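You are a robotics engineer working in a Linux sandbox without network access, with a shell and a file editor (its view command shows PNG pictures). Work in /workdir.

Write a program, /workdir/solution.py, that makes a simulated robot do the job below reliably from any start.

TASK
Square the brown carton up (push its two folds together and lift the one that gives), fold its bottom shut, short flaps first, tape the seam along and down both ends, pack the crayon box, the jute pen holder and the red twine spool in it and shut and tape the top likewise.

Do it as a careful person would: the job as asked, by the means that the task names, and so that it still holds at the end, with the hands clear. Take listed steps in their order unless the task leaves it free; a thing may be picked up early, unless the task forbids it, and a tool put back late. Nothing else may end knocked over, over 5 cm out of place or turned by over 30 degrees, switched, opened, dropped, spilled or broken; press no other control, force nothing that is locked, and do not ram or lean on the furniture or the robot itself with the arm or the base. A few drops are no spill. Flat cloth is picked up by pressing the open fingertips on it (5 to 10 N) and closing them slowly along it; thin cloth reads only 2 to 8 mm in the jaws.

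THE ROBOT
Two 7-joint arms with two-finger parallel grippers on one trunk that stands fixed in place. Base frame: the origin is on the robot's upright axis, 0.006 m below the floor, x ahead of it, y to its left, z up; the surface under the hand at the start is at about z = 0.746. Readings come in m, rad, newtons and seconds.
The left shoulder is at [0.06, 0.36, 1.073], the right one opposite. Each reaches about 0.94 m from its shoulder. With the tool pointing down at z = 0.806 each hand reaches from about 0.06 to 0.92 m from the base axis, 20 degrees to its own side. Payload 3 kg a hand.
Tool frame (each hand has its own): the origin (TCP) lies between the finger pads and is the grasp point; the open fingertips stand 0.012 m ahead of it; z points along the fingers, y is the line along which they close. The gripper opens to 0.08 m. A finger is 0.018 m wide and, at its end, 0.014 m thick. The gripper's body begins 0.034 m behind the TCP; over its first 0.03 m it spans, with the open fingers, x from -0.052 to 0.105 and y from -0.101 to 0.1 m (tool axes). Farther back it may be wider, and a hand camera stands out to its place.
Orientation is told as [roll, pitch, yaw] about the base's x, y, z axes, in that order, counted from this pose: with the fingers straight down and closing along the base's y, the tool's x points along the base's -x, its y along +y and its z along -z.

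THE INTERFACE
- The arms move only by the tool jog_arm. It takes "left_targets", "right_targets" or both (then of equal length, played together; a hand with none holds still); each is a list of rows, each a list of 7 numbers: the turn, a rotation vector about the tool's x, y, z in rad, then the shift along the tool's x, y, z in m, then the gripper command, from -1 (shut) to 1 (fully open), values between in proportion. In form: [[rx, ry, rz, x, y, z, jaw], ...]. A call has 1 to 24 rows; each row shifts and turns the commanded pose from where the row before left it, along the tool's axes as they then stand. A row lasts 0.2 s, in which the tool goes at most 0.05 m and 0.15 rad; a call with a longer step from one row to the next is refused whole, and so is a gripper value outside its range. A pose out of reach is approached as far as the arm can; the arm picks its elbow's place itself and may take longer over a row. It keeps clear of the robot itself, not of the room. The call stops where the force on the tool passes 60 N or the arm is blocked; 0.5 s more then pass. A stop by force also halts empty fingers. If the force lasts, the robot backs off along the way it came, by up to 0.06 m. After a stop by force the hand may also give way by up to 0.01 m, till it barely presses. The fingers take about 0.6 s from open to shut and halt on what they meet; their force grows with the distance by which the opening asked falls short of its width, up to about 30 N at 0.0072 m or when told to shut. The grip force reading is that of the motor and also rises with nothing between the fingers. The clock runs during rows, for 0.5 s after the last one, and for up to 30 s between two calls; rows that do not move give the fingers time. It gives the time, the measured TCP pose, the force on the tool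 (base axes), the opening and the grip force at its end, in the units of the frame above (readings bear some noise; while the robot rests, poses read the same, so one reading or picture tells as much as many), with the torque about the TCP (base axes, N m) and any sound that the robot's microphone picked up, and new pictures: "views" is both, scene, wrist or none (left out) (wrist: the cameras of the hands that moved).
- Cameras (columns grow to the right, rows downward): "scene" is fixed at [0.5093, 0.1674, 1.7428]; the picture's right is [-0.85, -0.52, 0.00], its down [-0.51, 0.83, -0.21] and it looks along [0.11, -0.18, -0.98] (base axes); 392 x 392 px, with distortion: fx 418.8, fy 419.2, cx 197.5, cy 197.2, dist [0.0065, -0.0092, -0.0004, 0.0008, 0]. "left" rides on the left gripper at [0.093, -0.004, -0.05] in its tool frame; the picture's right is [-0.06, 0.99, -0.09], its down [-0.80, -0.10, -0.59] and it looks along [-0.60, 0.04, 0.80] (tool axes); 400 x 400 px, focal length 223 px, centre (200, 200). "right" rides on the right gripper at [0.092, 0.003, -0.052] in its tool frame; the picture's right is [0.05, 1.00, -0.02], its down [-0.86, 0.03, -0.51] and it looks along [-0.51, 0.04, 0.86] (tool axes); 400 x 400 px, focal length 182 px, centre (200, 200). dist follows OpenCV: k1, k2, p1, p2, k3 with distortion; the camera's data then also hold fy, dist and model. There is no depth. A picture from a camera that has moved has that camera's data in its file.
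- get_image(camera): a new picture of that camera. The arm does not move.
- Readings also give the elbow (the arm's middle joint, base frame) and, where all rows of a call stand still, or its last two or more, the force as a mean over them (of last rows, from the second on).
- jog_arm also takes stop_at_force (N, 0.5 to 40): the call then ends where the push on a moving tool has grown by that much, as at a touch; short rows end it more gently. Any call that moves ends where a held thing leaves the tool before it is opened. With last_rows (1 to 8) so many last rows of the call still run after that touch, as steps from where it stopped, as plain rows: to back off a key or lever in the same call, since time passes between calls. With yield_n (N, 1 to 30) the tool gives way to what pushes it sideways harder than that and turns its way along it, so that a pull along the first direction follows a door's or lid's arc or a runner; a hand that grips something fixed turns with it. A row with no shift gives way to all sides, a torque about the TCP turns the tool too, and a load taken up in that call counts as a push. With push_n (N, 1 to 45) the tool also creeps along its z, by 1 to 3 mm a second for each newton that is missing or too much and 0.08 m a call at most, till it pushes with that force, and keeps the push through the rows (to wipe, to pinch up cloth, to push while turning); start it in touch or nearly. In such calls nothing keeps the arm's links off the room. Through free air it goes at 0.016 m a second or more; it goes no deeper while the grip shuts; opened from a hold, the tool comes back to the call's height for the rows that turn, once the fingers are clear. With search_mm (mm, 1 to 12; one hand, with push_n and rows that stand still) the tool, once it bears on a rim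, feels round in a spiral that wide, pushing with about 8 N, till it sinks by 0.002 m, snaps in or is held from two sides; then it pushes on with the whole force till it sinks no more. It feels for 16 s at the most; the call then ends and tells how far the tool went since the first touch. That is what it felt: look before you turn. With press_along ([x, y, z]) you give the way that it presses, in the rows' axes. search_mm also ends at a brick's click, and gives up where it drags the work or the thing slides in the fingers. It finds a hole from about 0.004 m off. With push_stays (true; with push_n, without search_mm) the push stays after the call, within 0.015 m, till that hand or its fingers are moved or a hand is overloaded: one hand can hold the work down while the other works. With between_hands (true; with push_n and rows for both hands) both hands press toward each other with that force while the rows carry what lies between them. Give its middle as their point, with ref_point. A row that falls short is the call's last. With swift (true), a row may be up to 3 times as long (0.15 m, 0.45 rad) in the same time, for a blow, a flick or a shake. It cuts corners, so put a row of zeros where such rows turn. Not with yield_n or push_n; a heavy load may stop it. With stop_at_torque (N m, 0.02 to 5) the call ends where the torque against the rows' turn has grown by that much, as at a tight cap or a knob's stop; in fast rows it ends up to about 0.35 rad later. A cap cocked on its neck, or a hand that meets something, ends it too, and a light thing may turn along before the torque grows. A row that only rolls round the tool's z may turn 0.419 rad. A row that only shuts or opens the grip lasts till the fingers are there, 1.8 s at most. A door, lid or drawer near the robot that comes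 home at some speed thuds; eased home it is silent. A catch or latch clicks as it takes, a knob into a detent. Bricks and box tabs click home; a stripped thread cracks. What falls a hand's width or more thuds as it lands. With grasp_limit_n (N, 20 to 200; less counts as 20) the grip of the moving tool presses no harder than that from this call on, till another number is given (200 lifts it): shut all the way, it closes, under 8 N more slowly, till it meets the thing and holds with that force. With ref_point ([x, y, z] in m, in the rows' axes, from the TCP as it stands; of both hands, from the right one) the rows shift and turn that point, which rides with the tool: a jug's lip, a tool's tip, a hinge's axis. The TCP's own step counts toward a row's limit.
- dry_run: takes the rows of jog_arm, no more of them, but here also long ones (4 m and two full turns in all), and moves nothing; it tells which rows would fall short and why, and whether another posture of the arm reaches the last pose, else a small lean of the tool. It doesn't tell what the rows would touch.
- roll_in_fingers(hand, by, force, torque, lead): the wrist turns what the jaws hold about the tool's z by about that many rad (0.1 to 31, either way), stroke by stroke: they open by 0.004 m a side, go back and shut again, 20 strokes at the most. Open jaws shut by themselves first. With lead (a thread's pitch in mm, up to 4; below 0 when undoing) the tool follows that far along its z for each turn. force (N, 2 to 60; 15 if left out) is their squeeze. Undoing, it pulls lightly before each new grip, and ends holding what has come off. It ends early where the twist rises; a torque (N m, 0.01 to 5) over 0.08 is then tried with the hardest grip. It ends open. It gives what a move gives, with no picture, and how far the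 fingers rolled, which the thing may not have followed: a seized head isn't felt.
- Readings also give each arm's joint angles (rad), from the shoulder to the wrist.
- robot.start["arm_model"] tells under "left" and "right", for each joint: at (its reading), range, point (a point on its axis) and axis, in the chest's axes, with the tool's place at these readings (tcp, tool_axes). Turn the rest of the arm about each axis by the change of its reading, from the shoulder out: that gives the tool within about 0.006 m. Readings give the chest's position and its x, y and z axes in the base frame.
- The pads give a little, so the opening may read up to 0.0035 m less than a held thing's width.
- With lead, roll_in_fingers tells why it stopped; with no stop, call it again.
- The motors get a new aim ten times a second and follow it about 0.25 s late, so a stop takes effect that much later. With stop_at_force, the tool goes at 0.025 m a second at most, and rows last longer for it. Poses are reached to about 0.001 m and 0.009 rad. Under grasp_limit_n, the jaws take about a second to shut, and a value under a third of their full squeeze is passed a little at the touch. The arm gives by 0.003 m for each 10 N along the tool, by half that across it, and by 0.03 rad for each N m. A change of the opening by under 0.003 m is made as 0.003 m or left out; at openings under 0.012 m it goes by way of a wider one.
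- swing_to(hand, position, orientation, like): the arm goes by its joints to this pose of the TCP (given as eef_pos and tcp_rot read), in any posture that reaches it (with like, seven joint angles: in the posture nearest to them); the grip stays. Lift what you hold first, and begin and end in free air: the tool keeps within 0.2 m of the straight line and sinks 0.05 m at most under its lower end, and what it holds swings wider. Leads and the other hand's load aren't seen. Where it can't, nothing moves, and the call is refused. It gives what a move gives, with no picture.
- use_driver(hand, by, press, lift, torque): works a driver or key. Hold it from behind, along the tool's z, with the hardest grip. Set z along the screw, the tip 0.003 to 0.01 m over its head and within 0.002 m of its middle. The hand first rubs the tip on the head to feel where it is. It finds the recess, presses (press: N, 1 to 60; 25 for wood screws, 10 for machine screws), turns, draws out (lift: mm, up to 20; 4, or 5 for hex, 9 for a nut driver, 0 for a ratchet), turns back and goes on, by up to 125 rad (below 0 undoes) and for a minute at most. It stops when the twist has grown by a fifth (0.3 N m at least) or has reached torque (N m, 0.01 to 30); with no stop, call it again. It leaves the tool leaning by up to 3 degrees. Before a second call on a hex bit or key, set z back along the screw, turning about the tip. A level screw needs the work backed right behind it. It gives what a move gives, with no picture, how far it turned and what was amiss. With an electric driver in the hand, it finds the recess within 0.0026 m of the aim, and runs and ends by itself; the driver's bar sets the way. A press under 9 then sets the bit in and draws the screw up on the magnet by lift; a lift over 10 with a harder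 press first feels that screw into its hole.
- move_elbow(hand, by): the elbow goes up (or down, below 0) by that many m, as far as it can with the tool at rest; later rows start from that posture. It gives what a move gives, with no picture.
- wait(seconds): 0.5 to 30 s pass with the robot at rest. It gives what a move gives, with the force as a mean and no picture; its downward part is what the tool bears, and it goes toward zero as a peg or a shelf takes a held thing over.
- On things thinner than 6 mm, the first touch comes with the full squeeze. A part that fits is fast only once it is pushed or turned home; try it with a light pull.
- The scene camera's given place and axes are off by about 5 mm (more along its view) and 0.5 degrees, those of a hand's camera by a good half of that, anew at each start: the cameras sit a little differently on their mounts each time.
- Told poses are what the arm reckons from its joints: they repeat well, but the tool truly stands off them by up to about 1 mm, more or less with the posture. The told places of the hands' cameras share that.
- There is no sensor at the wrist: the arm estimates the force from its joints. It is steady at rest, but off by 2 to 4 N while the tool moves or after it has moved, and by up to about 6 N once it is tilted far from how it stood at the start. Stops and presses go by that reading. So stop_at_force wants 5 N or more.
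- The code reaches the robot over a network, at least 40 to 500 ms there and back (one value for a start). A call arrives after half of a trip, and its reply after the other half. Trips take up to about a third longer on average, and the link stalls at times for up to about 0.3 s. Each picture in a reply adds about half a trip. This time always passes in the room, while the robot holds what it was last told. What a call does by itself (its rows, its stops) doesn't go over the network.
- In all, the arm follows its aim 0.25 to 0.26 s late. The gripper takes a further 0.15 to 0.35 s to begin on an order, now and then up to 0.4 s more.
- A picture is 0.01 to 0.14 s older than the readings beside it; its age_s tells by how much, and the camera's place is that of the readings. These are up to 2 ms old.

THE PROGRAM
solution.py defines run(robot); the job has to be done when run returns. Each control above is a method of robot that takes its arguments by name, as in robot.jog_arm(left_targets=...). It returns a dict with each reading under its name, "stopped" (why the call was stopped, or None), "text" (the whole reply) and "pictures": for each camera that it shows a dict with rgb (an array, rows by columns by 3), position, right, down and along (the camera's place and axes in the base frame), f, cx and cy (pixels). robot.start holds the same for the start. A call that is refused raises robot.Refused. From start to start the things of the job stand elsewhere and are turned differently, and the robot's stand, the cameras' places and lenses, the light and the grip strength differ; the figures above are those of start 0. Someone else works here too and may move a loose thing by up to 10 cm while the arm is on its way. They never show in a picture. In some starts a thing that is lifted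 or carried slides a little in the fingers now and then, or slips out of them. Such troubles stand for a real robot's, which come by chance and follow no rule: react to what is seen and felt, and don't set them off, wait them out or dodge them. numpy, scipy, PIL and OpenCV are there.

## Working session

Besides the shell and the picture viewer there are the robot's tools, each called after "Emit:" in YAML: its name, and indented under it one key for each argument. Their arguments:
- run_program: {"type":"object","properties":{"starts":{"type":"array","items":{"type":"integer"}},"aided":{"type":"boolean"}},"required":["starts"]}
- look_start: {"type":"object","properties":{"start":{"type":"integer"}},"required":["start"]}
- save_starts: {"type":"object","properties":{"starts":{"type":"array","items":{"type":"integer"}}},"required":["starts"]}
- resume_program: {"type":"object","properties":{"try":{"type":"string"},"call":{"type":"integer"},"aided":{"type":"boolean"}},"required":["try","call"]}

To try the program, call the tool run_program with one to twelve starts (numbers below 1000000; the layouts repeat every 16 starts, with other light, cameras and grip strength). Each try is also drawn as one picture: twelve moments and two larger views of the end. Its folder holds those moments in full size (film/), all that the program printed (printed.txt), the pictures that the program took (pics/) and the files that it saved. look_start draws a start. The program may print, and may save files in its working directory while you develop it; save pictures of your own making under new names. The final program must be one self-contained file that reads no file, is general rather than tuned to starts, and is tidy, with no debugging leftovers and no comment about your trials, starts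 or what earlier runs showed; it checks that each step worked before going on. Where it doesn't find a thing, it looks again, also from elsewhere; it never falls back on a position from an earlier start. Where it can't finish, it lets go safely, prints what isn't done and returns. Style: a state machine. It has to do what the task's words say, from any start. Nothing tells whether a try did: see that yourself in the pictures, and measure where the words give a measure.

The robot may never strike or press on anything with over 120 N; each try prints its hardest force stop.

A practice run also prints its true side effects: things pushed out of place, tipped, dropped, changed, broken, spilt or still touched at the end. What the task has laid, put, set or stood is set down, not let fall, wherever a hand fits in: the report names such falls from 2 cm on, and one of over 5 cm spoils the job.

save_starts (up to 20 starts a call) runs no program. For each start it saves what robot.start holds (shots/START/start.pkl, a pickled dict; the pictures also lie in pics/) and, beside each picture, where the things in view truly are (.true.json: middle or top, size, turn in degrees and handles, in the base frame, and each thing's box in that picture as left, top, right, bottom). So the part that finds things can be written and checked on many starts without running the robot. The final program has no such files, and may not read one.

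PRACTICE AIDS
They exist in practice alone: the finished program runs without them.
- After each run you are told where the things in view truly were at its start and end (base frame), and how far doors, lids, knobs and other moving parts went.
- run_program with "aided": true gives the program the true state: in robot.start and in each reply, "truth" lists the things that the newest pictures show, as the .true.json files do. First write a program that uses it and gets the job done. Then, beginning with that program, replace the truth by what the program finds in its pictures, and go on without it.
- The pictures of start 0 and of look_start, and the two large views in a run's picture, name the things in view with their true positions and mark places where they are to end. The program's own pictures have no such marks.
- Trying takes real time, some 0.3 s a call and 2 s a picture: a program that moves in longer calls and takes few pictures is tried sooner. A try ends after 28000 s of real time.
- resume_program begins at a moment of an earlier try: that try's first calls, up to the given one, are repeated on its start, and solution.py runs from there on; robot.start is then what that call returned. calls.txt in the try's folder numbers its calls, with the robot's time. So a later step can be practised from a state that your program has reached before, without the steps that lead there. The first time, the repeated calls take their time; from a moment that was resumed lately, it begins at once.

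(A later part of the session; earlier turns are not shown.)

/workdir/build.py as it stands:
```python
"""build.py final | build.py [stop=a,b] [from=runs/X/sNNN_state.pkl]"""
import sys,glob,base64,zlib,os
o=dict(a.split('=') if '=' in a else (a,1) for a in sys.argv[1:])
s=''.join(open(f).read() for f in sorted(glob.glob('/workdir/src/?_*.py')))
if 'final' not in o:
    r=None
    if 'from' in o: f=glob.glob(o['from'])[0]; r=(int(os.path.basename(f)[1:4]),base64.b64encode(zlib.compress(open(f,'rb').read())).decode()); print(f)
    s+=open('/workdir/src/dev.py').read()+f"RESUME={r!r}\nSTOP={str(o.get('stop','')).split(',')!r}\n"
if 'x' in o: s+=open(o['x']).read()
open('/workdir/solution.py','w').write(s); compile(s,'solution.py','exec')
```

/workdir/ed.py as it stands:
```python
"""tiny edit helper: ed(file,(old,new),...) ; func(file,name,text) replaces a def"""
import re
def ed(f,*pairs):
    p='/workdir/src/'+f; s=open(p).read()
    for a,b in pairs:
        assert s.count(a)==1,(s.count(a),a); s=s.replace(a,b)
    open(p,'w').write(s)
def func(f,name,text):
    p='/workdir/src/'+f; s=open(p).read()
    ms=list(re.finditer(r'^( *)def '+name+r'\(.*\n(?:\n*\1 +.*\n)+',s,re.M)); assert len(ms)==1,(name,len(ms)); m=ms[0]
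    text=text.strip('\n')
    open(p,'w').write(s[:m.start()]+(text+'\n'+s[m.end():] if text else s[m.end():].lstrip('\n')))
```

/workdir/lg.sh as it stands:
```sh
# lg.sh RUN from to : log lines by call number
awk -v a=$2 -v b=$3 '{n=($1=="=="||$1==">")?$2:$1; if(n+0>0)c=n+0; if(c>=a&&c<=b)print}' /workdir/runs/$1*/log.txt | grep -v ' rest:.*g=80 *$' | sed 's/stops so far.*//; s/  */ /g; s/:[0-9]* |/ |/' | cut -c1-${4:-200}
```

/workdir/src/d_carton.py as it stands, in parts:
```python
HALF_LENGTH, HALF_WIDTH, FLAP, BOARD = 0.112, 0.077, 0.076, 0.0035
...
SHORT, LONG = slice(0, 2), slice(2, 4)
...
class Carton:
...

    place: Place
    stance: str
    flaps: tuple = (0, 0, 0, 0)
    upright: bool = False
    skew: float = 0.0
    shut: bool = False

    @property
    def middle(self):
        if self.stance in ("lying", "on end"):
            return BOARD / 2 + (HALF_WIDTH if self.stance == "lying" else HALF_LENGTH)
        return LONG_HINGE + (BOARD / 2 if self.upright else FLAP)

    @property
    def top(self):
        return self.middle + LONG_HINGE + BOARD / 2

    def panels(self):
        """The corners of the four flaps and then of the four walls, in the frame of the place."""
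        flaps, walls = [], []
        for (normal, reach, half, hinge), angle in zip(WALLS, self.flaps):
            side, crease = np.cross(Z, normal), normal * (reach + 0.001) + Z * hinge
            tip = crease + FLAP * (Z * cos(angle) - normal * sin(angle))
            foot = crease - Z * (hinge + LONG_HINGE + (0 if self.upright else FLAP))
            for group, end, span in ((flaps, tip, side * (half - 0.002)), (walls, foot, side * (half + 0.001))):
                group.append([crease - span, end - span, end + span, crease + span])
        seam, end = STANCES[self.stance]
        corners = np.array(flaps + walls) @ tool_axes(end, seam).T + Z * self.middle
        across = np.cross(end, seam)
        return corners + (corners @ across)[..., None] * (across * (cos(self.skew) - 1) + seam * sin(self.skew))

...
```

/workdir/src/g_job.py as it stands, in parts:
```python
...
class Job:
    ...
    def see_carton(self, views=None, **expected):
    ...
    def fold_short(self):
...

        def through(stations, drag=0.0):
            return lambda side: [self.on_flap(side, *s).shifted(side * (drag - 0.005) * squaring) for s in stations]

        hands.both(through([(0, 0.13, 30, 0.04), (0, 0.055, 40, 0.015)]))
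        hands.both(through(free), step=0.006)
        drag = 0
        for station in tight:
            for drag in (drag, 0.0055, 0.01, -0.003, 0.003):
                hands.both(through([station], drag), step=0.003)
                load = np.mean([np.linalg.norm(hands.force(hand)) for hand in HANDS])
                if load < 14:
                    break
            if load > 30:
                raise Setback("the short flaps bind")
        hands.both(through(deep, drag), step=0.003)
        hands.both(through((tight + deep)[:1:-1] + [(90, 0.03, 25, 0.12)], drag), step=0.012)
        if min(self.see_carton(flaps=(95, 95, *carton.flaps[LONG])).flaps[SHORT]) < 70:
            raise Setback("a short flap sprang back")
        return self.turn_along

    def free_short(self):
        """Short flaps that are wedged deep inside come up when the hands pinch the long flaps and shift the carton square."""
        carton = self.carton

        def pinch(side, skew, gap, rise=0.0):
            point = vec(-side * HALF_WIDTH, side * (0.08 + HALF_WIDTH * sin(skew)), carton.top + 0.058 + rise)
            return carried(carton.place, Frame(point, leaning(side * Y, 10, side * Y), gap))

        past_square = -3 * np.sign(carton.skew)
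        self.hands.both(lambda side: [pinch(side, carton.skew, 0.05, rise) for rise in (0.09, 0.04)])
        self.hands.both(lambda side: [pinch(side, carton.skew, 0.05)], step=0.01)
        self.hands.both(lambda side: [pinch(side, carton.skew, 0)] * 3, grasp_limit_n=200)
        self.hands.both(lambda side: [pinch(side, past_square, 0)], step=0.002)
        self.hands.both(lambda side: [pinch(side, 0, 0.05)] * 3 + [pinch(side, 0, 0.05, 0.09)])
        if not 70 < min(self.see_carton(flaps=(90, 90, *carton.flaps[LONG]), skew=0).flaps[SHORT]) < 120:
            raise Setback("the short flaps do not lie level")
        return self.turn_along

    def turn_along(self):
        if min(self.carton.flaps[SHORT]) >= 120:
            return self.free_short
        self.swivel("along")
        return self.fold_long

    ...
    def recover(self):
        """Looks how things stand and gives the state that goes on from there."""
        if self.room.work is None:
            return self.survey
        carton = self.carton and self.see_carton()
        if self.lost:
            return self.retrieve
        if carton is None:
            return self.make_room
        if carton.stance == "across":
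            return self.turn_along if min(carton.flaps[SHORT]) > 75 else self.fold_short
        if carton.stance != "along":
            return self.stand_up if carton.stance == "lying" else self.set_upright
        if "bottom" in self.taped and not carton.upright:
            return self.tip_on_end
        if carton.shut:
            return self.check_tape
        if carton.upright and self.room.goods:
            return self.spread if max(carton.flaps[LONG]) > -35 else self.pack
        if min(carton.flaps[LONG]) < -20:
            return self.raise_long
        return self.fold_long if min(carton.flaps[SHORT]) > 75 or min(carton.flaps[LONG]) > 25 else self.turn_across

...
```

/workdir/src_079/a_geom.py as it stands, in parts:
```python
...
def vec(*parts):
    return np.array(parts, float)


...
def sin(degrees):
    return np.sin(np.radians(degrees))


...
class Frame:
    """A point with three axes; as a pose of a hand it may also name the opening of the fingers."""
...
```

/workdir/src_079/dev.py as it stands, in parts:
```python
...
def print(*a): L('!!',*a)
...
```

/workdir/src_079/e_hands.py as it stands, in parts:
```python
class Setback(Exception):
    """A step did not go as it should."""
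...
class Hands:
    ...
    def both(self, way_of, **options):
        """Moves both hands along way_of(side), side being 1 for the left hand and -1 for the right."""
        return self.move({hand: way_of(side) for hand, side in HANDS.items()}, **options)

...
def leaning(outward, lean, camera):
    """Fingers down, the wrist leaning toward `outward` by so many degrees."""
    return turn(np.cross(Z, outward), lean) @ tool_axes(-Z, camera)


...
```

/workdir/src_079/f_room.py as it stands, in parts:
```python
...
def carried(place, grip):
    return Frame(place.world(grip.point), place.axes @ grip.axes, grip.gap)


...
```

```bash
cd /workdir && bash lg.sh 080 106 160 190 | grep -v retrace
```

```text
 106 fold_short | l 471,155,932 e=0,1,5 r=1 F=-7,6,12 g=60 | r 462,-65,932 e=3,-1,5 r=1 F=4,-4,11 g=60 FT=-5 carton:389,57,870/-95/t90
 107 fold_short | l 472,156,934 e=0,-2,10 r=2 F=-7,0,21 g=61 | r 463,-66,934 e=3,1,10 r=2 F=7,2,19 g=61 BT=7 FT=-6
 108 fold_short | l 474,156,933 e=-1,-2,9 r=2 F=-12,0,23 g=61 | r 462,-66,934 e=5,0,10 r=2 F=11,-2,16 g=60 RB=69
 109 fold_short | l 476,155,932 e=-2,-2,8 r=2 F=-13,1,22 g=61 | r 458,-68,933 e=5,-2,9 r=2 F=11,-3,16 g=60 LB=70 BT=10 FT=-8 carton:393,57,870/-95/t90 wall:545,33,869/0
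 110 fold_short | l 472,158,933 e=6,0,8 r=1 F=12,2,13 g=59 | r 462,-68,932 e=-3,-1,7 r=2 F=-14,-7,20 g=61 BT=12 FT=-11
 111 fold_short | l 473,158,932 e=1,0,8 r=1 F=-4,5,17 g=60 | r 462,-68,932 e=2,-1,8 r=1 F=2,-5,16 g=60 FB=-6 RB=70
 112 fold_short | l 474,158,930 e=2,-3,13 r=2 F=-2,-2,26 g=61 | r 463,-69,931 e=4,1,13 r=2 F=4,2,24 g=61 LB=71 BT=13 FT=-12 carton:397,57,869/-95/t90 wall:549,32,869/0
 113 fold_short | l 474,158,930 e=0,-3,12 r=2 F=-8,0,28 g=61 | r 463,-69,931 e=6,1,13 r=2 F=12,2,23 g=61 
 114 fold_short | l 478,158,929 e=-2,-3,11 r=2 F=-13,0,27 g=62 | r 459,-71,929 e=7,-2,11 r=2 F=13,-2,20 g=60 LB=72 RB=71 BT=15 FT=-14
 115 fold_short | l 473,160,929 e=7,-1,11 r=2 F=15,-1,19 g=59 | r 462,-71,928 e=-3,-1,10 r=2 F=-15,-7,26 g=61 BT=16 FT=-15 carton:402,56,868/-95/t90 wall:553,32,868/0
 116 fold_short | l 474,160,928 e=2,-1,11 r=1 F=0,5,21 g=60 | r 463,-71,928 e=3,-1,10 r=2 F=3,-4,22 g=60 BT=17 FT=-16
 117 fold_short | l 476,160,927 e=3,-3,15 r=2 F=1,-2,29 g=61 | r 464,-72,927 e=5,1,15 r=2 F=6,0,31 g=61 LB=73 RB=72 BT=18
 118 fold_short | l 476,160,927 e=1,-3,15 r=2 F=-5,1,32 g=61 | r 464,-72,927 e=7,0,15 r=2 F=13,1,28 g=61 FT=-17
 119 fold_short | l 479,160,926 e=-1,-3,14 r=2 F=-12,1,31 g=62 | r 460,-74,926 e=8,-2,14 r=2 F=17,-2,25 g=60 LB=74 BT=20 FT=-18 carton:406,56,867/-95/t90 wall:558,32,866/0
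 120 fold_short | l 474,161,926 e=8,-2,14 r=2 F=18,-3,23 g=60 | r 462,-74,925 e=-3,-1,13 r=2 F=-16,-8,31 g=61 RB=73
 121 fold_short | l 475,161,926 e=3,-2,13 r=2 F=-1,2,28 g=60 | r 462,-74,925 e=3,-1,13 r=2 F=-2,-6,27 g=61 BB=-6 FT=-19
 122 fold_short | l 480,167,933 e=6,-13,32 r=11 F=6,7,3 g=75 | r 464,-75,932 e=6,14,31 r=12 F=-6,-10,10 g=59 row 10 (left hand): passed its limit at 66 N (the readings a BB=-3 FB=-3 RB=74 BT
!! fold_short: stopped in row 10 (left hand): the force on the tool passed its limit at 66 N (the readings are from after the stop); the commanded pose is now the measured one
 148 let_go | l 334,202,1136 e=-4,-4,-5 r=2 F=1,1,-1 g=80 
 149 let_go | r 315,-93,1139 e=-1,5,-2 r=1 F=1,0,1 g=80 
== 149 recover t=296 BB=-1 FB=-2 LB=49 RB=48 BT=9 FT=-5 LW=87 wall:551,33,870/0
 > 154 fitted 0.48 across 474,42,741/-3.2 (48, 48, 0, 0) skew 4 moved 18,-2 err -1,0
== 154 fold_short t=300 BB=-1 FB=-2 LB=49 RB=48 BT=9 FT=-5 LW=87
 155 fold_short | l 488,213,962 F=0,1,-1 g=62 | r 478,-129,961 F=0,-1,3 g=60 
 156 fold_short | l 485,156,948 F=0,0,0 g=62 | r 482,-72,948 F=0,-1,3 g=60 
 157 fold_short | l 484,151,938 F=-1,0,0 g=59 | r 482,-67,938 F=2,-1,4 g=60 LB=56 RB=58 BT=8
 158 fold_short | l 485,150,932 F=0,0,2 g=59 | r 483,-66,933 F=-1,0,6 g=60 LB=66 RB=66 BT=9
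 159 fold_short | l 486,151,933 e=1,0,6 r=1 F=-1,0,13 g=60 | r 484,-66,933 e=2,1,6 r=1 F=3,3,15 g=61 LB=68 RB=69 BT=10 FT=-6
 160 fold_short | l 489,151,932 e=-1,0,5 r=1 F=-7,0,13 g=60 | r 479,-69,932 e=3,-2,5 r=1 F=7,-2,9 g=60 BT=11 FT=-8 carton:403,50,870/-94/t90 wall:555,32,869/0
```

```bash
cd /workdir && bash lg.sh 080 97 105 190; bash lg.sh 079_start41 99 107 170;  bash lg.sh 079_start8 126 135 170; grep -h "== .* stand_up" runs/07[0139]*/log.txt | grep -o "LW=[0-9]*" | tr '\n' ' '
```

```text
== 97 fold_short t=210 LW=90 carton:380,52,870/-94/t90 wall:533,40,870/0 box:675,240,754/-153 spool:657,107,763/-14 holder:605,376,777/162
 98 fold_short | l 474,216,962 F=-2,0,0 g=59 | r 458,-125,962 F=1,0,2 g=60 
 99 fold_short | l 470,160,949 F=-3,3,5 g=59 | r 464,-70,949 F=2,-2,4 g=60 LB=42 RB=42 LW=86 carton:381,58,870/-95/t90 wall:533,33,870/0
 100 fold_short | l 469,154,941 F=-3,1,8 g=60 | r 463,-64,941 e=1,0,3 r=1 F=1,-1,9 g=60 LB=54 RB=54
 101 fold_short | l 470,152,936 e=1,-1,4 r=1 F=-4,1,11 g=60 | r 464,-62,937 e=1,0,6 r=1 F=2,-1,12 g=61 LB=62 RB=61
 102 fold_short | l 470,153,935 e=1,-2,8 r=1 F=-4,-2,16 g=61 | r 464,-63,935 e=1,2,8 r=1 F=4,3,18 g=61 BB=-3 FB=-3 LB=66 RB=66
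 103 fold_short | l 473,152,934 e=-2,-2,7 r=1 F=-11,0,19 g=61 | r 462,-64,934 e=5,-1,7 r=1 F=9,-2,14 g=60 LB=67 BT=3
 104 fold_short | l 477,153,933 e=-2,-1,6 r=1 F=-11,2,16 g=61 | r 456,-65,933 e=4,-2,6 r=1 F=8,-4,12 g=60 LB=68 RB=68 BT=4 FT=-3 carton:385,58,870/-96/t90
 105 fold_short | l 470,156,933 e=4,0,6 r=1 F=8,3,9 g=59 | r 462,-65,932 e=-3,-1,5 r=1 F=-12,-6,15 g=60 BB=-5 FB=-5 LB=69 BT=6 FT=-4 wall:540,33,870/0
 99 fold_short | l 470,152,950 F=-5,2,6 g=60 | r 468,-78,950 F=3,-4,6 g=60 LB=43 RB=42 LW=88 wall:536,29,870/0
 100 fold_short | l 470,146,941 F=-4,1,8 g=60 | r 468,-72,940 F=2,-2,6 g=60 LB=55 RB=54
 101 fold_short | l 470,144,935 e=0,0,3 r=0 F=0,1,8 g=60 | r 468,-71,934 F=0,-3,8 g=60 LB=64 RB=64
 102 fold_short | l 470,145,930 F=-2,0,8 g=60 | r 467,-72,930 F=2,0,7 g=60 LB=74 RB=74
 103 fold_short | l 470,148,928 e=0,-1,3 r=1 F=-1,-2,8 g=60 | r 467,-75,927 F=-1,2,10 g=60 LB=83 RB=82
 104 fold_short | l 470,151,921 F=-2,-4,8 g=60 | r 467,-77,922 e=0,2,4 r=1 F=3,4,8 g=60 LB=96 RB=93
 105 fold_short | l 470,153,916 e=0,-2,3 r=0 F=-1,-5,7 g=60 | r 467,-79,915 e=0,2,3 r=1 F=2,5,8 g=60 LB=109 RB=110
 106 fold_short | l 472,169,903 F=-2,-6,1 g=60 | r 466,-95,904 e=0,3,2 r=1 F=2,7,4 g=60 LB=172 RB=172
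 107 fold_short | l 469,155,1043 F=-3,-1,0 g=60 | r 467,-82,1043 F=1,0,0 g=60 LB=108 RB=109 LW=87 wall:534,24,870/0
 126 fold_short | l 508,-211,939 F=-1,0,3 g=60 | r 522,-441,939 F=4,-4,2 g=59 LB=42 RB=43 LW=86
 127 fold_short | l 508,-218,932 e=0,-1,4 r=1 F=-1,0,7 g=60 | r 522,-434,930 F=4,1,6 g=60 LB=54 RB=55
 128 fold_short | l 509,-220,927 e=0,-2,6 r=1 F=-1,-6,8 g=61 | r 522,-432,925 e=1,2,4 r=0 F=3,5,10 g=61 LB=62 RB=64
 129 fold_short | l 508,-220,926 e=0,-3,9 r=1 F=-1,-8,14 g=61 | r 522,-432,922 e=1,4,6 r=1 F=1,8,12 g=61 BB=-3 LB=67 RB=71
 130 fold_short | l 512,-220,922 e=-2,-3,5 r=1 F=-2,-6,6 g=61 | r 517,-433,920 e=1,2,4 r=1 F=4,5,8 g=60 LB=73 RB=74 LW=88 carton:428,-321,860/-93/t90
 131 fold_short | l 513,-217,920 e=-1,-3,6 r=1 F=-2,-9,6 g=61 | r 517,-435,917 e=0,3,3 r=1 F=3,8,8 g=61 LB=79 RB=82
 132 fold_short | l 513,-214,913 e=-1,-4,5 r=1 F=1,-12,8 g=61 | r 517,-437,910 e=0,4,3 r=0 F=3,11,6 g=61 LB=90 RB=96
 133 fold_short | l 512,-213,906 e=-2,-5,4 r=1 F=-2,-11,5 g=61 | r 516,-439,903 e=0,5,1 r=0 F=2,12,4 g=61 LB=106 RB=111
 134 fold_short | l 512,-194,894 e=-1,-3,3 r=0 F=-4,-6,3 g=61 | r 517,-457,893 e=0,3,2 r=0 F=0,5,3 g=60 LB=169 RB=172 LW=83 carton:428,-315,860/-92/t90 wall:580,-338,860/
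 135 fold_short | l 513,-208,1033 F=1,-2,-2 g=60 | r 516,-444,1032 F=2,1,-2 g=60 LB=102 RB=103 LW=87
LW=71 LW=73 LW=73 LW=73 LW=72 LW=74 LW=73 LW=72 LW=70 LW=73 LW=73 LW=73 LW=73 LW=70 LW=73 LW=69 LW=74 LW=74 LW=73 LW=74 LW=70 LW=72 LW=73 LW=70 LW=73 LW=65 
```

```bash
cd /workdir && cat > fs.py <<'E'
import glob,re,sys,numpy as np
for d in sorted(glob.glob(f'runs/{sys.argv[1]}_start*')):
    o=None
    for l in open(d+'/log.txt'):
        if l.startswith('=='):
            if o: print(d[5:],' '.join(o[:1]+o[2:]))
            o=[re.findall(r'LW=\d+',l)[0]+('T' if 'BB=9' in l else '')] if ' fold_short ' in l else None
        elif o and ' fold_short:' in l and 'F=' in l:
            F=np.mean([np.linalg.norm(eval(f)) for f in re.findall(r'F=(\S+)',l)]); w=re.findall(r'LW=(\d+)',l)
            o.append(f'{F:.0f}'+(f'[{w[0]}]' if w else ''))
E
python3 fs.py '07[0139]'
```

```text
070_start17 LW=90 7 8 9 8 3[87]
070_start17 LW=88T 7 8 7[87] 10 3
070_start19 LW=87 5[88] 6 8 4[82] 2[87]
070_start19 LW=88T 5 7 9 7 1
070_start20 LW=86 5[87] 7 8 8[83] 2[87]
070_start20 LW=88T 5 7 8 7 1
070_start21 LW=86 5[88] 6 10[87] 8[84] 2[87]
070_start21 LW=88T 6 7 7 9 2
070_start22 LW=90 6 6 8 8 2[87]
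070_start22 LW=88T 6 8 7 7 2
070_start23 LW=84 5[86] 7 6[87] 6[84] 1[87]
070_start23 LW=88T 4 7 6 7 2
070_start25 LW=89 6[88] 9 8 9[87] 2
070_start28 LW=87 3[88] 5 9 14[85] 2[87]
070_start28 LW=88 2 2 4[87] 9[86] 3[87]
070_start30 LW=89 4[88] 7 9[87] 16[85] 1[87]
070_start30 LW=90T 2 2 6[87] 11 1
070_start30 LW=87T 5 7 8 6 1
071_start20 LW=86 4[88] 5 7[87] 8[81] 2[87]
071_start20 LW=88T 6 7 8 7 2
071_start21 LW=86 6[88] 7 8[87] 8[83] 2[87]
071_start21 LW=88T 6 6 8 8 3
071_start24 LW=88 5 7 7 8[86] 2[87]
071_start25 LW=90 7[89] 10 10 8 2[87]
071_start28 LW=86 3[87] 5 3 2[90] 8[88] 9[83] 3[87]
071_start28 LW=88T 4 5 9[87] 7 2
071_start40 LW=86 3[91] 6[90] 7 6[88] 2[87]
071_start41 LW=88 7[87] 8 7 4 6 4 6
071_start41 LW=86 3 5 5[87] 4 6 3 6
071_start41 LW=86 1[85] 6[86] 4[87] 4 6 4 5
071_start41 LW=86 2 6 5[87] 3 6 3 6
071_start44 LW=85 6[88] 5 6[87] 6[84] 3[87]
071_start44 LW=88T 3 5 5 4 1
073_start24 LW=88 5[87] 6 7 10 11 13 9 7[85] 2[87]
073_start25 LW=89 7[90] 8 10 10 10 11 12 10 2[87]
073_start25 LW=88T 7 9 11 11 11 11 11 11 1
073_start40 LW=86 5[88] 6 6 7 8 9 9 7[84] 4[87]
073_start41 LW=88 6 7 7 7 9 8 7 6[87] 2
073_start8 LW=87 3[88] 7 10 11 11 12 15[87] 11 14[84] 3[87]
079_start24 LW=87 5[88] 6 7 9 8 10 9 8[87] 2
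079_start24 LW=88T 5 5 7 7 9 10 9 7 2
079_start41 LW=89 8[88] 8 8 8 9 9 9 7 2[87]
079_start41 LW=88T 7 7 9 8 8 10[87] 9 7 1
079_start8 LW=87 5[86] 7 11 15 9[88] 11 14 13 7[83] 3[87]
079_start8 LW=88T 3 5 9 11 12 10 11 8 2
079_start9 LW=90 6[89] 6 8 9 9 10 9 7 2[86]
079_start9 LW=86 1 2 1 2 1 1 2 8 2[84]
079_start9 LW=84 2 1 2 2 2 2 2 7 0[83]
079_start9 LW=83 2 2 2 2 0 2 2 12[82] 2[81]
```

```bash
cd /workdir && python3 - <<'E'
from ed import *
func('g_job.py','free_short','''
    def square_again(self):
        """Each hand pinches a long flap and they shift the carton square, which frees short flaps that bind."""
        hands, carton = self.hands, self.carton

        def pinch(side, skew, gap, rise=0.0):
            point = vec(-side * HALF_WIDTH, side * (0.08 + HALF_WIDTH * sin(skew)), carton.top + 0.058 + rise)
            return carried(carton.place, Frame(point, leaning(side * Y, 10, side * Y), gap))

        hands.both(lambda side: [pinch(side, carton.skew, 0.05, rise) for rise in (0.09, 0.04)])
        hands.both(lambda side: [pinch(side, carton.skew, 0.05)], step=0.01)
        hands.both(lambda side: [pinch(side, carton.skew, 0)] * 3, grasp_limit_n=200)
        hands.both(lambda side: [pinch(side, -3 * np.sign(carton.skew), 0)], step=0.002)
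        hands.both(lambda side: [pinch(side, 0, 0.05)] * 3 + [pinch(side, 0, 0.05, 0.09)])
        return self.turn_along if self.see_carton(skew=0).short_level else self.fold_short
''')
ed('g_job.py',("""        if min(self.carton.flaps[SHORT]) >= 120:
            return self.free_short
""",""),("            if load > 30:","            if load > 19:"),
("""        if min(self.see_carton(flaps=(95, 95, *carton.flaps[LONG])).flaps[SHORT]) < 70:
            raise Setback("a short flap sprang back")""","""        if not self.see_carton(flaps=(95, 95, *carton.flaps[LONG])).short_level:
            raise Setback("the short flaps do not stay level")"""),
("self.turn_along if min(carton.flaps[SHORT]) > 75 else self.fold_short","self.turn_along if carton.short_level else self.square_again"),
("self.fold_long if min(carton.flaps[SHORT]) > 75 or","self.fold_long if carton.short_level or"))
ed('d_carton.py',("""    def panels(self):""","""    @property
    def short_level(self):
        return 72 < min(self.flaps[SHORT]) < 120

    def panels(self):"""))
E
python3 build.py from=runs/079_start9/s097_fold_short.pkl stop=tape
```

```text
runs/079_start9/s097_fold_short.pkl
```

Emit:
resume_program:
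  try: "079_start9"
  call: 97
  aided: true

```text
start 9: the program ran to its end; ended at 373 s after 90 calls; force stops 0; side effects: none; picture: runs/081_start9/film.png
truly, at the start (base frame, m): brown carton middle [0.494, -0.051, 0.743], turned -87.0 degrees; crayon box middle [0.675, 0.24, 0.754], turned -153.0 degrees; brown carton inside top [0.447, -0.053, 0.82], turned -87.0 degrees; jute pen holder middle [0.54, 0.223, 0.777], turned 162.0 degrees; red twine spool middle [0.486, 0.124, 0.763], turned -13.0 degrees; carton leaflet middle [0.833, -0.125, 0.874], turned -95.0 degrees; brown carton back top flap middle [0.594, -0.195, 0.752], turned to 0.0 degrees (shut 90.0, open 0.0); brown carton front top flap middle [0.585, -0.045, 0.743], turned to 0.0 degrees (shut 90.0, open 0.0); brown carton back wall middle [0.503, -0.2, 0.752], turned to 178.0 degrees (shut 90.0, open 0.0); brown carton left top flap middle [0.579, -0.01, 0.75], turned to 0.0 degrees (shut 90.0, open 0.0); brown carton right wall middle [0.505, -0.236, 0.746], turned to 2.0 degrees (shut 90.0, open 0.0); brown carton left wall middle [0.492, -0.016, 0.75], turned to 2.0 degrees (shut 90.0, open 0.0); brown carton back bottom flap middle [0.412, -0.206, 0.752], turned to 0.0 degrees (shut 90.0, open 0.0); red tape gun middle [0.536, -0.422, 0.77], turned 64.0 degrees; brown carton right bottom flap middle [0.417, -0.24, 0.746], turned to -0.0 degrees (shut 90.0, open 0.0); brown carton front bottom flap middle [0.403, -0.056, 0.743], turned to 0.0 degrees (shut 90.0, open 0.0)
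truly, at the end (base frame, m): brown carton middle [0.465, 0.117, 0.87], turned 176.0 degrees; crayon box middle [0.675, 0.24, 0.754], turned -153.0 degrees; jute pen holder middle [0.605, 0.376, 0.777], turned 162.0 degrees; red twine spool middle [0.657, 0.107, 0.763], turned -14.0 degrees; brown carton back bottom flap middle [0.45, -0.008, 0.95], turned to 46.1 degrees (shut 90.0, open 0.0); brown carton front bottom flap middle [0.463, 0.09, 0.95], turned to 45.9 degrees (shut 90.0, open 0.0); brown carton right bottom flap middle [0.383, 0.044, 0.918], turned to 92.4 degrees (shut 90.0, open 0.0); brown carton back wall middle [0.449, -0.035, 0.87], turned to 92.6 degrees (shut 90.0, open 0.0); brown carton right wall middle [0.345, 0.048, 0.87], turned to 87.4 degrees (shut 90.0, open 0.0); brown carton left bottom flap middle [0.53, 0.038, 0.919], turned to 90.4 degrees (shut 90.0, open 0.0); brown carton right top flap middle [0.345, 0.048, 0.783], turned to -0.0 degrees (shut 90.0, open 0.0); brown carton back top flap middle [0.449, -0.032, 0.779], turned to 5.5 degrees (shut 90.0, open 0.0); brown carton front top flap middle [0.465, 0.117, 0.779], turned to 0.4 degrees (shut 90.0, open 0.0)
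truly, parts that move: brown carton back top flap turns from 90 (shut) to 0 (open) degrees: 0 at the start, 0 to 16.5 on the way, 5.5 at the end; brown carton front top flap turns from 90 (shut) to 0 (open) degrees: 0 at the start, -14.9 to 1.5 on the way, 0.4 at the end; brown carton back wall turns from 90 (shut) to 0 (open) degrees: 178 at the start, 87.8 to 178 on the way, 92.6 at the end; brown carton left top flap turns from 90 (shut) to 0 (open) degrees: 0 at the start, 0 to 0 on the way, 0 at the end; brown carton right wall turns from 90 (shut) to 0 (open) degrees: 2 at the start, 2 to 92.2 on the way, 87.4 at the end; brown carton left wall turns from 90 (shut) to 0 (open) degrees: 2 at the start, 2 to 92.2 on the way, 87.4 at the end; brown carton back bottom flap turns from 90 (shut) to 0 (open) degrees: 0 at the start, -6 to 90.4 on the way, 46.1 at the end; brown carton right bottom flap turns from 90 (shut) to 0 (open) degrees: -0 at the start, -0 to 172 on the way, 92.4 at the end
```

```bash
cd /workdir && python3 fs.py 081; bash lg.sh 081 106 220 170 | grep -v "retrace\|fold_short |\|let_go"
```

```text
081_start9 LW=90 7[86] 9 12 18 19 16 17[85] 14 22 22 24[86] 23 18 27 28 28 28 22
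081_start9 LW=92 2[91] 2 6 6 7 8 8 8 2[89]
!! fold_short: the short flaps bind
== 137 recover t=277 BB=-2 FB=-1 LB=43 RB=42 BT=6 LW=86 wall:551,35,870/0
 > 142 fitted 0.51 across 473,43,741/-0.2 (42, 42, 0, 0) skew 5 moved 17,-2 err -2,0
== 142 square_again t=280 BB=-2 FB=-1 LB=43 RB=42 BT=6 LW=86
 143 square_again | l 396,130,1023 F=0,0,-1 g=50 | r 549,-44,1023 F=0,1,0 g=50 
 144 square_again | l 395,130,983 F=-1,0,0 g=50 | r 550,-44,983 F=0,0,2 g=50 
 145 square_again | l 395,130,983 F=0,-1,0 g=3 | r 550,-44,983 F=1,2,2 g=3 LW=85
 146 square_again | l 396,119,983 F=-1,2,-1 g=3 | r 550,-35,984 F=0,-1,2 g=3 LW=92 carton:396,37,871/-90/t90 wall:550,43,871/0
 147 square_again | l 396,123,1072 F=0,0,-1 g=50 | r 549,-37,1073 F=1,1,0 g=50 
 > 152 fitted 0.50 across 471,41,741/0.4 (42, 45, 0, 0) skew -2 moved -1,-2 err -2,-1
== 152 fold_short t=298 LB=43 RB=42 BT=6 FT=1 LW=92 carton:396,40,870/-90/t90 wall:550,45,870/0
 > 167 fitted 0.48 across 472,41,741/1.1 (90, 90, 0, 3) skew 2 moved 0,-1 err 0,-1
== 167 turn_along t=329 LB=90 RB=93 BT=5 FT=1 LW=89 carton:395,43,870/-90/t90
 168 swivel | l 339,313,1142 F=0,1,-1 g=80 | r 546,42,983 F=1,0,0 g=60 
 169 swivel | r 548,42,983 F=0,0,2 g=40 
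 170 swivel | r 548,42,983 F=1,0,2 g=3 RB=92 LW=88
 171 swivel | r 449,-32,983 F=2,-1,1 g=3 BT=4 LW=87 carton:466,121,870/176/t90 wall:448,-32,870/0
 172 swivel | r 449,-32,983 F=2,0,1 g=50 
 173 swivel | r 449,-32,1063 F=1,1,0 g=50 
 > 178 fitted 0.46 along 455,42,741/-3.2 (90, 90, -3, 3) skew 2 moved 1,-3 err -2,-2
== 178 fold_long t=350 LB=90 RB=92 BT=4 FT=1 LW=87
 179 fold_long | l 463,158,986 F=-1,0,-1 g=60 | r 449,-74,986 F=1,0,3 g=60 
 180 fold_long | l 459,92,968 F=-1,2,7 g=60 | r 454,-8,969 e=2,-1,4 r=0 F=3,-1,9 g=60 BB=47 FB=46 BT=5
 181 fold_long | l 458,83,939 e=0,-4,6 r=1 F=1,-8,13 g=60 | r 453,1,940 e=0,3,6 r=1 F=2,8,17 g=60 BB=90 FB=90 BT=6 carton:465,117,870/176/t90
 182 fold_long | l 463,176,1074 F=-1,0,0 g=60 | r 448,-92,1073 F=0,1,2 g=60 BB=46 FB=46
 > 187 fitted 0.46 along 454,40,741/-2.8 (84, 90, 45, 48) skew 2 moved -1,-2 err -3,-1
== 187 tape t=372 BB=46 FB=46 LB=90 RB=92 BT=6 LW=87 wall:449,-35,870/0
!! Not done: shutting and taping the bottom, packing the crayon box, packing the twine spool, packing the pen holder, shutting and taping the top
== end 187 BB=46 FB=46 LB=90 RB=92 BT=6 LW=87
```

```bash
cd /workdir && python3 - <<'E'
from ed import *
ed('g_job.py',("for drag in (drag, 0.0055, 0.01, -0.003, 0.003):","for drag in (drag, 0.0055, 0.01):"),("            if load > 19:","            if load > 18:"))
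E
python3 build.py
```

```text
(no output)
```

Emit:
run_program:
  starts: [36,37,38,39,42,43,45,46,47,48,56,57]
  aided: true

```text
start 36: the program ran to its end; ended at 788 s after 408 calls; force stops 0; side effects: none; picture: runs/082_start36/film.png
truly, at the start (base frame, m): brown carton middle [0.601, 0.001, 0.732], turned -69.0 degrees; crayon box middle [0.729, 0.299, 0.743], turned 104.0 degrees; brown carton inside top [0.557, -0.016, 0.809], turned -69.0 degrees; jute pen holder middle [0.537, 0.234, 0.764], turned -150.0 degrees; red twine spool middle [0.622, 0.339, 0.753], turned 15.0 degrees; brown carton back bottom flap middle [0.57, -0.172, 0.741], turned to 0.0 degrees (shut 90.0, open 0.0); brown carton front bottom flap middle [0.516, -0.032, 0.732], turned to 0.0 degrees (shut 90.0, open 0.0); brown carton back wall middle [0.655, -0.139, 0.741], turned to 178.0 degrees (shut 90.0, open 0.0); brown carton left bottom flap middle [0.507, 0.002, 0.739], turned to 0.0 degrees (shut 90.0, open 0.0); brown carton left wall middle [0.589, 0.033, 0.739], turned to 2.0 degrees (shut 90.0, open 0.0); brown carton back top flap middle [0.74, -0.106, 0.741], turned to 0.0 degrees (shut 90.0, open 0.0); red tape gun middle [0.677, -0.371, 0.76], turned 35.0 degrees; brown carton front top flap middle [0.686, 0.034, 0.732], turned to 0.0 degrees (shut 90.0, open 0.0); brown carton left top flap middle [0.67, 0.065, 0.739], turned to 0.0 degrees (shut 90.0, open 0.0)
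truly, at the end (base frame, m): brown carton middle [0.595, 0.066, 0.785], turned -8.0 degrees; brown carton left top flap middle [0.515, 0.002, 0.834], turned to 90.4 degrees (shut 90.0, open 0.0); brown carton front top flap middle [0.59, 0.029, 0.838], turned to 90.4 degrees (shut 90.0, open 0.0); brown carton back top flap middle [0.586, -0.049, 0.838], turned to 90.3 degrees (shut 90.0, open 0.0); brown carton back wall middle [0.581, -0.087, 0.785], turned to 92.5 degrees (shut 90.0, open 0.0); brown carton left wall middle [0.477, 0.005, 0.785], turned to 87.5 degrees (shut 90.0, open 0.0); brown carton right top flap middle [0.661, -0.022, 0.834], turned to 90.5 degrees (shut 90.0, open 0.0); brown carton right wall middle [0.699, -0.026, 0.785], turned to 87.5 degrees (shut 90.0, open 0.0)
truly, parts that move: brown carton back bottom flap turns from 90 (shut) to 0 (open) degrees: 0 at the start, -1.6 to 90.4 on the way, 90 at the end; brown carton front bottom flap turns from 90 (shut) to 0 (open) degrees: 0 at the start, -1.7 to 90.3 on the way, 90 at the end; brown carton back wall turns from 90 (shut) to 0 (open) degrees: 178 at the start, 87.8 to 178 on the way, 92.5 at the end; brown carton left bottom flap turns from 90 (shut) to 0 (open) degrees: 0 at the start, 0 to 169 on the way, 89.7 at the end; brown carton left wall turns from 90 (shut) to 0 (open) degrees: 2 at the start, 2 to 92.2 on the way, 87.5 at the end; brown carton back top flap turns from 90 (shut) to 0 (open) degrees: 0 at the start, -97 to 90.4 on the way, 90.3 at the end; brown carton front top flap turns from 90 (shut) to 0 (open) degrees: 0 at the start, -96.7 to 90.4 on the way, 90.4 at the end; brown carton left top flap turns from 90 (shut) to 0 (open) degrees: 0 at the start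, 0 to 169.9 on the way, 90.4 at the end

start 37: the program ran to its end; ended at 911 s after 395 calls; force stops 0; side effects: none; picture: runs/082_start37/film.png
truly, at the start (base frame, m): brown carton middle [0.632, -0.045, 0.744], turned -71.0 degrees; crayon box middle [0.731, 0.229, 0.754], turned -50.0 degrees; brown carton inside top [0.587, -0.06, 0.821], turned -71.0 degrees; jute pen holder middle [0.574, 0.219, 0.777], turned 55.0 degrees; red twine spool middle [0.576, 0.343, 0.763], turned 98.0 degrees; brown carton back bottom flap middle [0.594, -0.216, 0.753], turned to 0.0 degrees (shut 90.0, open 0.0); brown carton back wall middle [0.68, -0.187, 0.753], turned to 178.0 degrees (shut 90.0, open 0.0); brown carton front bottom flap middle [0.545, -0.075, 0.744], turned to 0.0 degrees (shut 90.0, open 0.0); brown carton left bottom flap middle [0.538, -0.04, 0.751], turned to 0.0 degrees (shut 90.0, open 0.0); red tape gun middle [0.603, -0.435, 0.771], turned 40.0 degrees; brown carton back top flap middle [0.767, -0.157, 0.753], turned to 0.0 degrees (shut 90.0, open 0.0); brown carton left wall middle [0.621, -0.012, 0.751], turned to 2.0 degrees (shut 90.0, open 0.0); brown carton front top flap middle [0.718, -0.016, 0.744], turned to 0.0 degrees (shut 90.0, open 0.0); brown carton left top flap middle [0.703, 0.016, 0.751], turned to 0.0 degrees (shut 90.0, open 0.0); carton leaflet middle [0.921, -0.099, 0.875], turned -82.0 degrees
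truly, at the end (base frame, m): brown carton middle [0.546, 0.072, 0.797], turned -6.0 degrees; brown carton left top flap middle [0.468, 0.004, 0.845], turned to 92.2 degrees (shut 90.0, open 0.0); brown carton front top flap middle [0.542, 0.034, 0.85], turned to 90.4 degrees (shut 90.0, open 0.0); brown carton back top flap middle [0.541, -0.044, 0.85], turned to 90.3 degrees (shut 90.0, open 0.0); brown carton left wall middle [0.43, 0.006, 0.797], turned to 87.5 degrees (shut 90.0, open 0.0); brown carton back wall middle [0.537, -0.082, 0.797], turned to 92.5 degrees (shut 90.0, open 0.0); brown carton right top flap middle [0.615, -0.014, 0.845], turned to 92.9 degrees (shut 90.0, open 0.0); brown carton right wall middle [0.653, -0.017, 0.797], turned to 87.5 degrees (shut 90.0, open 0.0)
truly, parts that move: brown carton back bottom flap turns from 90 (shut) to 0 (open) degrees: 0 at the start, -0.1 to 90.4 on the way, 90 at the end; brown carton back wall turns from 90 (shut) to 0 (open) degrees: 178 at the start, 84 to 178 on the way, 92.5 at the end; brown carton front bottom flap turns from 90 (shut) to 0 (open) degrees: 0 at the start, 0 to 90.3 on the way, 90 at the end; brown carton left bottom flap turns from 90 (shut) to 0 (open) degrees: 0 at the start, 0 to 168.6 on the way, 89.7 at the end; brown carton back top flap turns from 90 (shut) to 0 (open) degrees: 0 at the start, -97.8 to 90.4 on the way, 90.3 at the end; brown carton left wall turns from 90 (shut) to 0 (open) degrees: 2 at the start, 2 to 96 on the way, 87.5 at the end; brown carton front top flap turns from 90 (shut) to 0 (open) degrees: 0 at the start, -97.4 to 90.4 on the way, 90.4 at the end; brown carton left top flap turns from 90 (shut) to 0 (open) degrees: 0 at the start, 0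 to 172 on the way, 92.2 at the end

start 38: the program ran to its end; ended at 819 s after 412 calls; force stops 0; side effects: none; picture: runs/082_start38/film.png
truly, at the start (base frame, m): brown carton middle [0.53, 0.077, 0.734], turned -85.0 degrees; crayon box middle [0.688, 0.298, 0.743], turned 52.0 degrees; brown carton inside top [0.483, 0.073, 0.811], turned -85.0 degrees; jute pen holder middle [0.452, 0.323, 0.766], turned 172.0 degrees; red twine spool middle [0.508, 0.383, 0.753], turned 142.0 degrees; brown carton back wall middle [0.543, -0.073, 0.743], turned to 178.0 degrees (shut 90.0, open 0.0); brown carton back top flap middle [0.634, -0.065, 0.743], turned to 0.0 degrees (shut 90.0, open 0.0); brown carton front top flap middle [0.621, 0.084, 0.734], turned to 0.0 degrees (shut 90.0, open 0.0); brown carton left wall middle [0.527, 0.112, 0.74], turned to 2.0 degrees (shut 90.0, open 0.0); brown carton right wall middle [0.546, -0.108, 0.736], turned to 2.0 degrees (shut 90.0, open 0.0); brown carton left top flap middle [0.614, 0.119, 0.74], turned to 0.0 degrees (shut 90.0, open 0.0); brown carton right top flap middle [0.633, -0.1, 0.736], turned to -0.0 degrees (shut 90.0, open 0.0); brown carton back bottom flap middle [0.452, -0.08, 0.743], turned to 0.0 degrees (shut 90.0, open 0.0); brown carton front bottom flap middle [0.439, 0.069, 0.734], turned to 0.0 degrees (shut 90.0, open 0.0); brown carton left bottom flap middle [0.44, 0.104, 0.74], turned to 0.0 degrees (shut 90.0, open 0.0); brown carton right bottom flap middle [0.459, -0.115, 0.736], turned to -0.0 degrees (shut 90.0, open 0.0)
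truly, at the end (base frame, m): brown carton middle [0.501, 0.087, 0.787], turned -6.0 degrees; brown carton left top flap middle [0.423, 0.02, 0.836], turned to 90.8 degrees (shut 90.0, open 0.0); brown carton front top flap middle [0.497, 0.049, 0.84], turned to 90.4 degrees (shut 90.0, open 0.0); brown carton back top flap middle [0.495, -0.029, 0.84], turned to 90.3 degrees (shut 90.0, open 0.0); brown carton left wall middle [0.385, 0.022, 0.787], turned to 87.5 degrees (shut 90.0, open 0.0); brown carton back wall middle [0.491, -0.067, 0.787], turned to 92.5 degrees (shut 90.0, open 0.0); brown carton right top flap middle [0.569, 0.001, 0.836], turned to 90.4 degrees (shut 90.0, open 0.0); brown carton right wall middle [0.607, -0.002, 0.787], turned to 87.5 degrees (shut 90.0, open 0.0); red tape gun middle [0.532, -0.306, 0.761], turned -36.0 degrees
truly, parts that move: brown carton back wall turns from 90 (shut) to 0 (open) degrees: 178 at the start, 86.5 to 178 on the way, 92.5 at the end; brown carton back top flap turns from 90 (shut) to 0 (open) degrees: 0 at the start, -97.2 to 90.3 on the way, 90.3 at the end; brown carton front top flap turns from 90 (shut) to 0 (open) degrees: 0 at the start, -97.3 to 90.4 on the way, 90.4 at the end; brown carton left wall turns from 90 (shut) to 0 (open) degrees: 2 at the start, 2 to 93.5 on the way, 87.5 at the end; brown carton right wall turns from 90 (shut) to 0 (open) degrees: 2 at the start, 2 to 93.5 on the way, 87.5 at the end; brown carton left top flap turns from 90 (shut) to 0 (open) degrees: 0 at the start, 0 to 172 on the way, 90.8 at the end; brown carton right top flap turns from 90 (shut) to 0 (open) degrees: -0 at the start, -0 to 171.6 on the way, 90.4 at the end; brown carton back bottom flap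 turns from 90 (shut) to 0 (open) degrees: 0 at the start, -0.1 to 90.3 on the way, 90 at the end

start 39: the program ran to its end; ended at 761 s after 411 calls; force stops 0; side effects: none; picture: runs/082_start39/film.png
truly, at the start (base frame, m): brown carton middle [0.478, 0.107, 0.737], turned -104.0 degrees; crayon box middle [0.672, 0.286, 0.748], turned -103.0 degrees; brown carton inside top [0.433, 0.118, 0.814], turned -104.0 degrees; jute pen holder middle [0.483, 0.319, 0.768], turned 31.0 degrees; red twine spool middle [0.534, 0.419, 0.757], turned 8.0 degrees; brown carton back top flap middle [0.532, -0.06, 0.746], turned to 0.0 degrees (shut 90.0, open 0.0); brown carton back wall middle [0.443, -0.038, 0.746], turned to 178.0 degrees (shut 90.0, open 0.0); brown carton front top flap middle [0.567, 0.086, 0.737], turned to 0.0 degrees (shut 90.0, open 0.0); brown carton left top flap middle [0.572, 0.121, 0.744], turned to 0.0 degrees (shut 90.0, open 0.0); red tape gun middle [0.508, -0.265, 0.764], turned 20.0 degrees; brown carton left wall middle [0.487, 0.142, 0.744], turned to 2.0 degrees (shut 90.0, open 0.0); brown carton back bottom flap middle [0.354, -0.017, 0.746], turned to 0.0 degrees (shut 90.0, open 0.0); brown carton left bottom flap middle [0.402, 0.162, 0.744], turned to 0.0 degrees (shut 90.0, open 0.0); brown carton front bottom flap middle [0.39, 0.129, 0.737], turned to 0.0 degrees (shut 90.0, open 0.0); carton leaflet middle [0.89, -0.122, 0.868], turned -77.0 degrees
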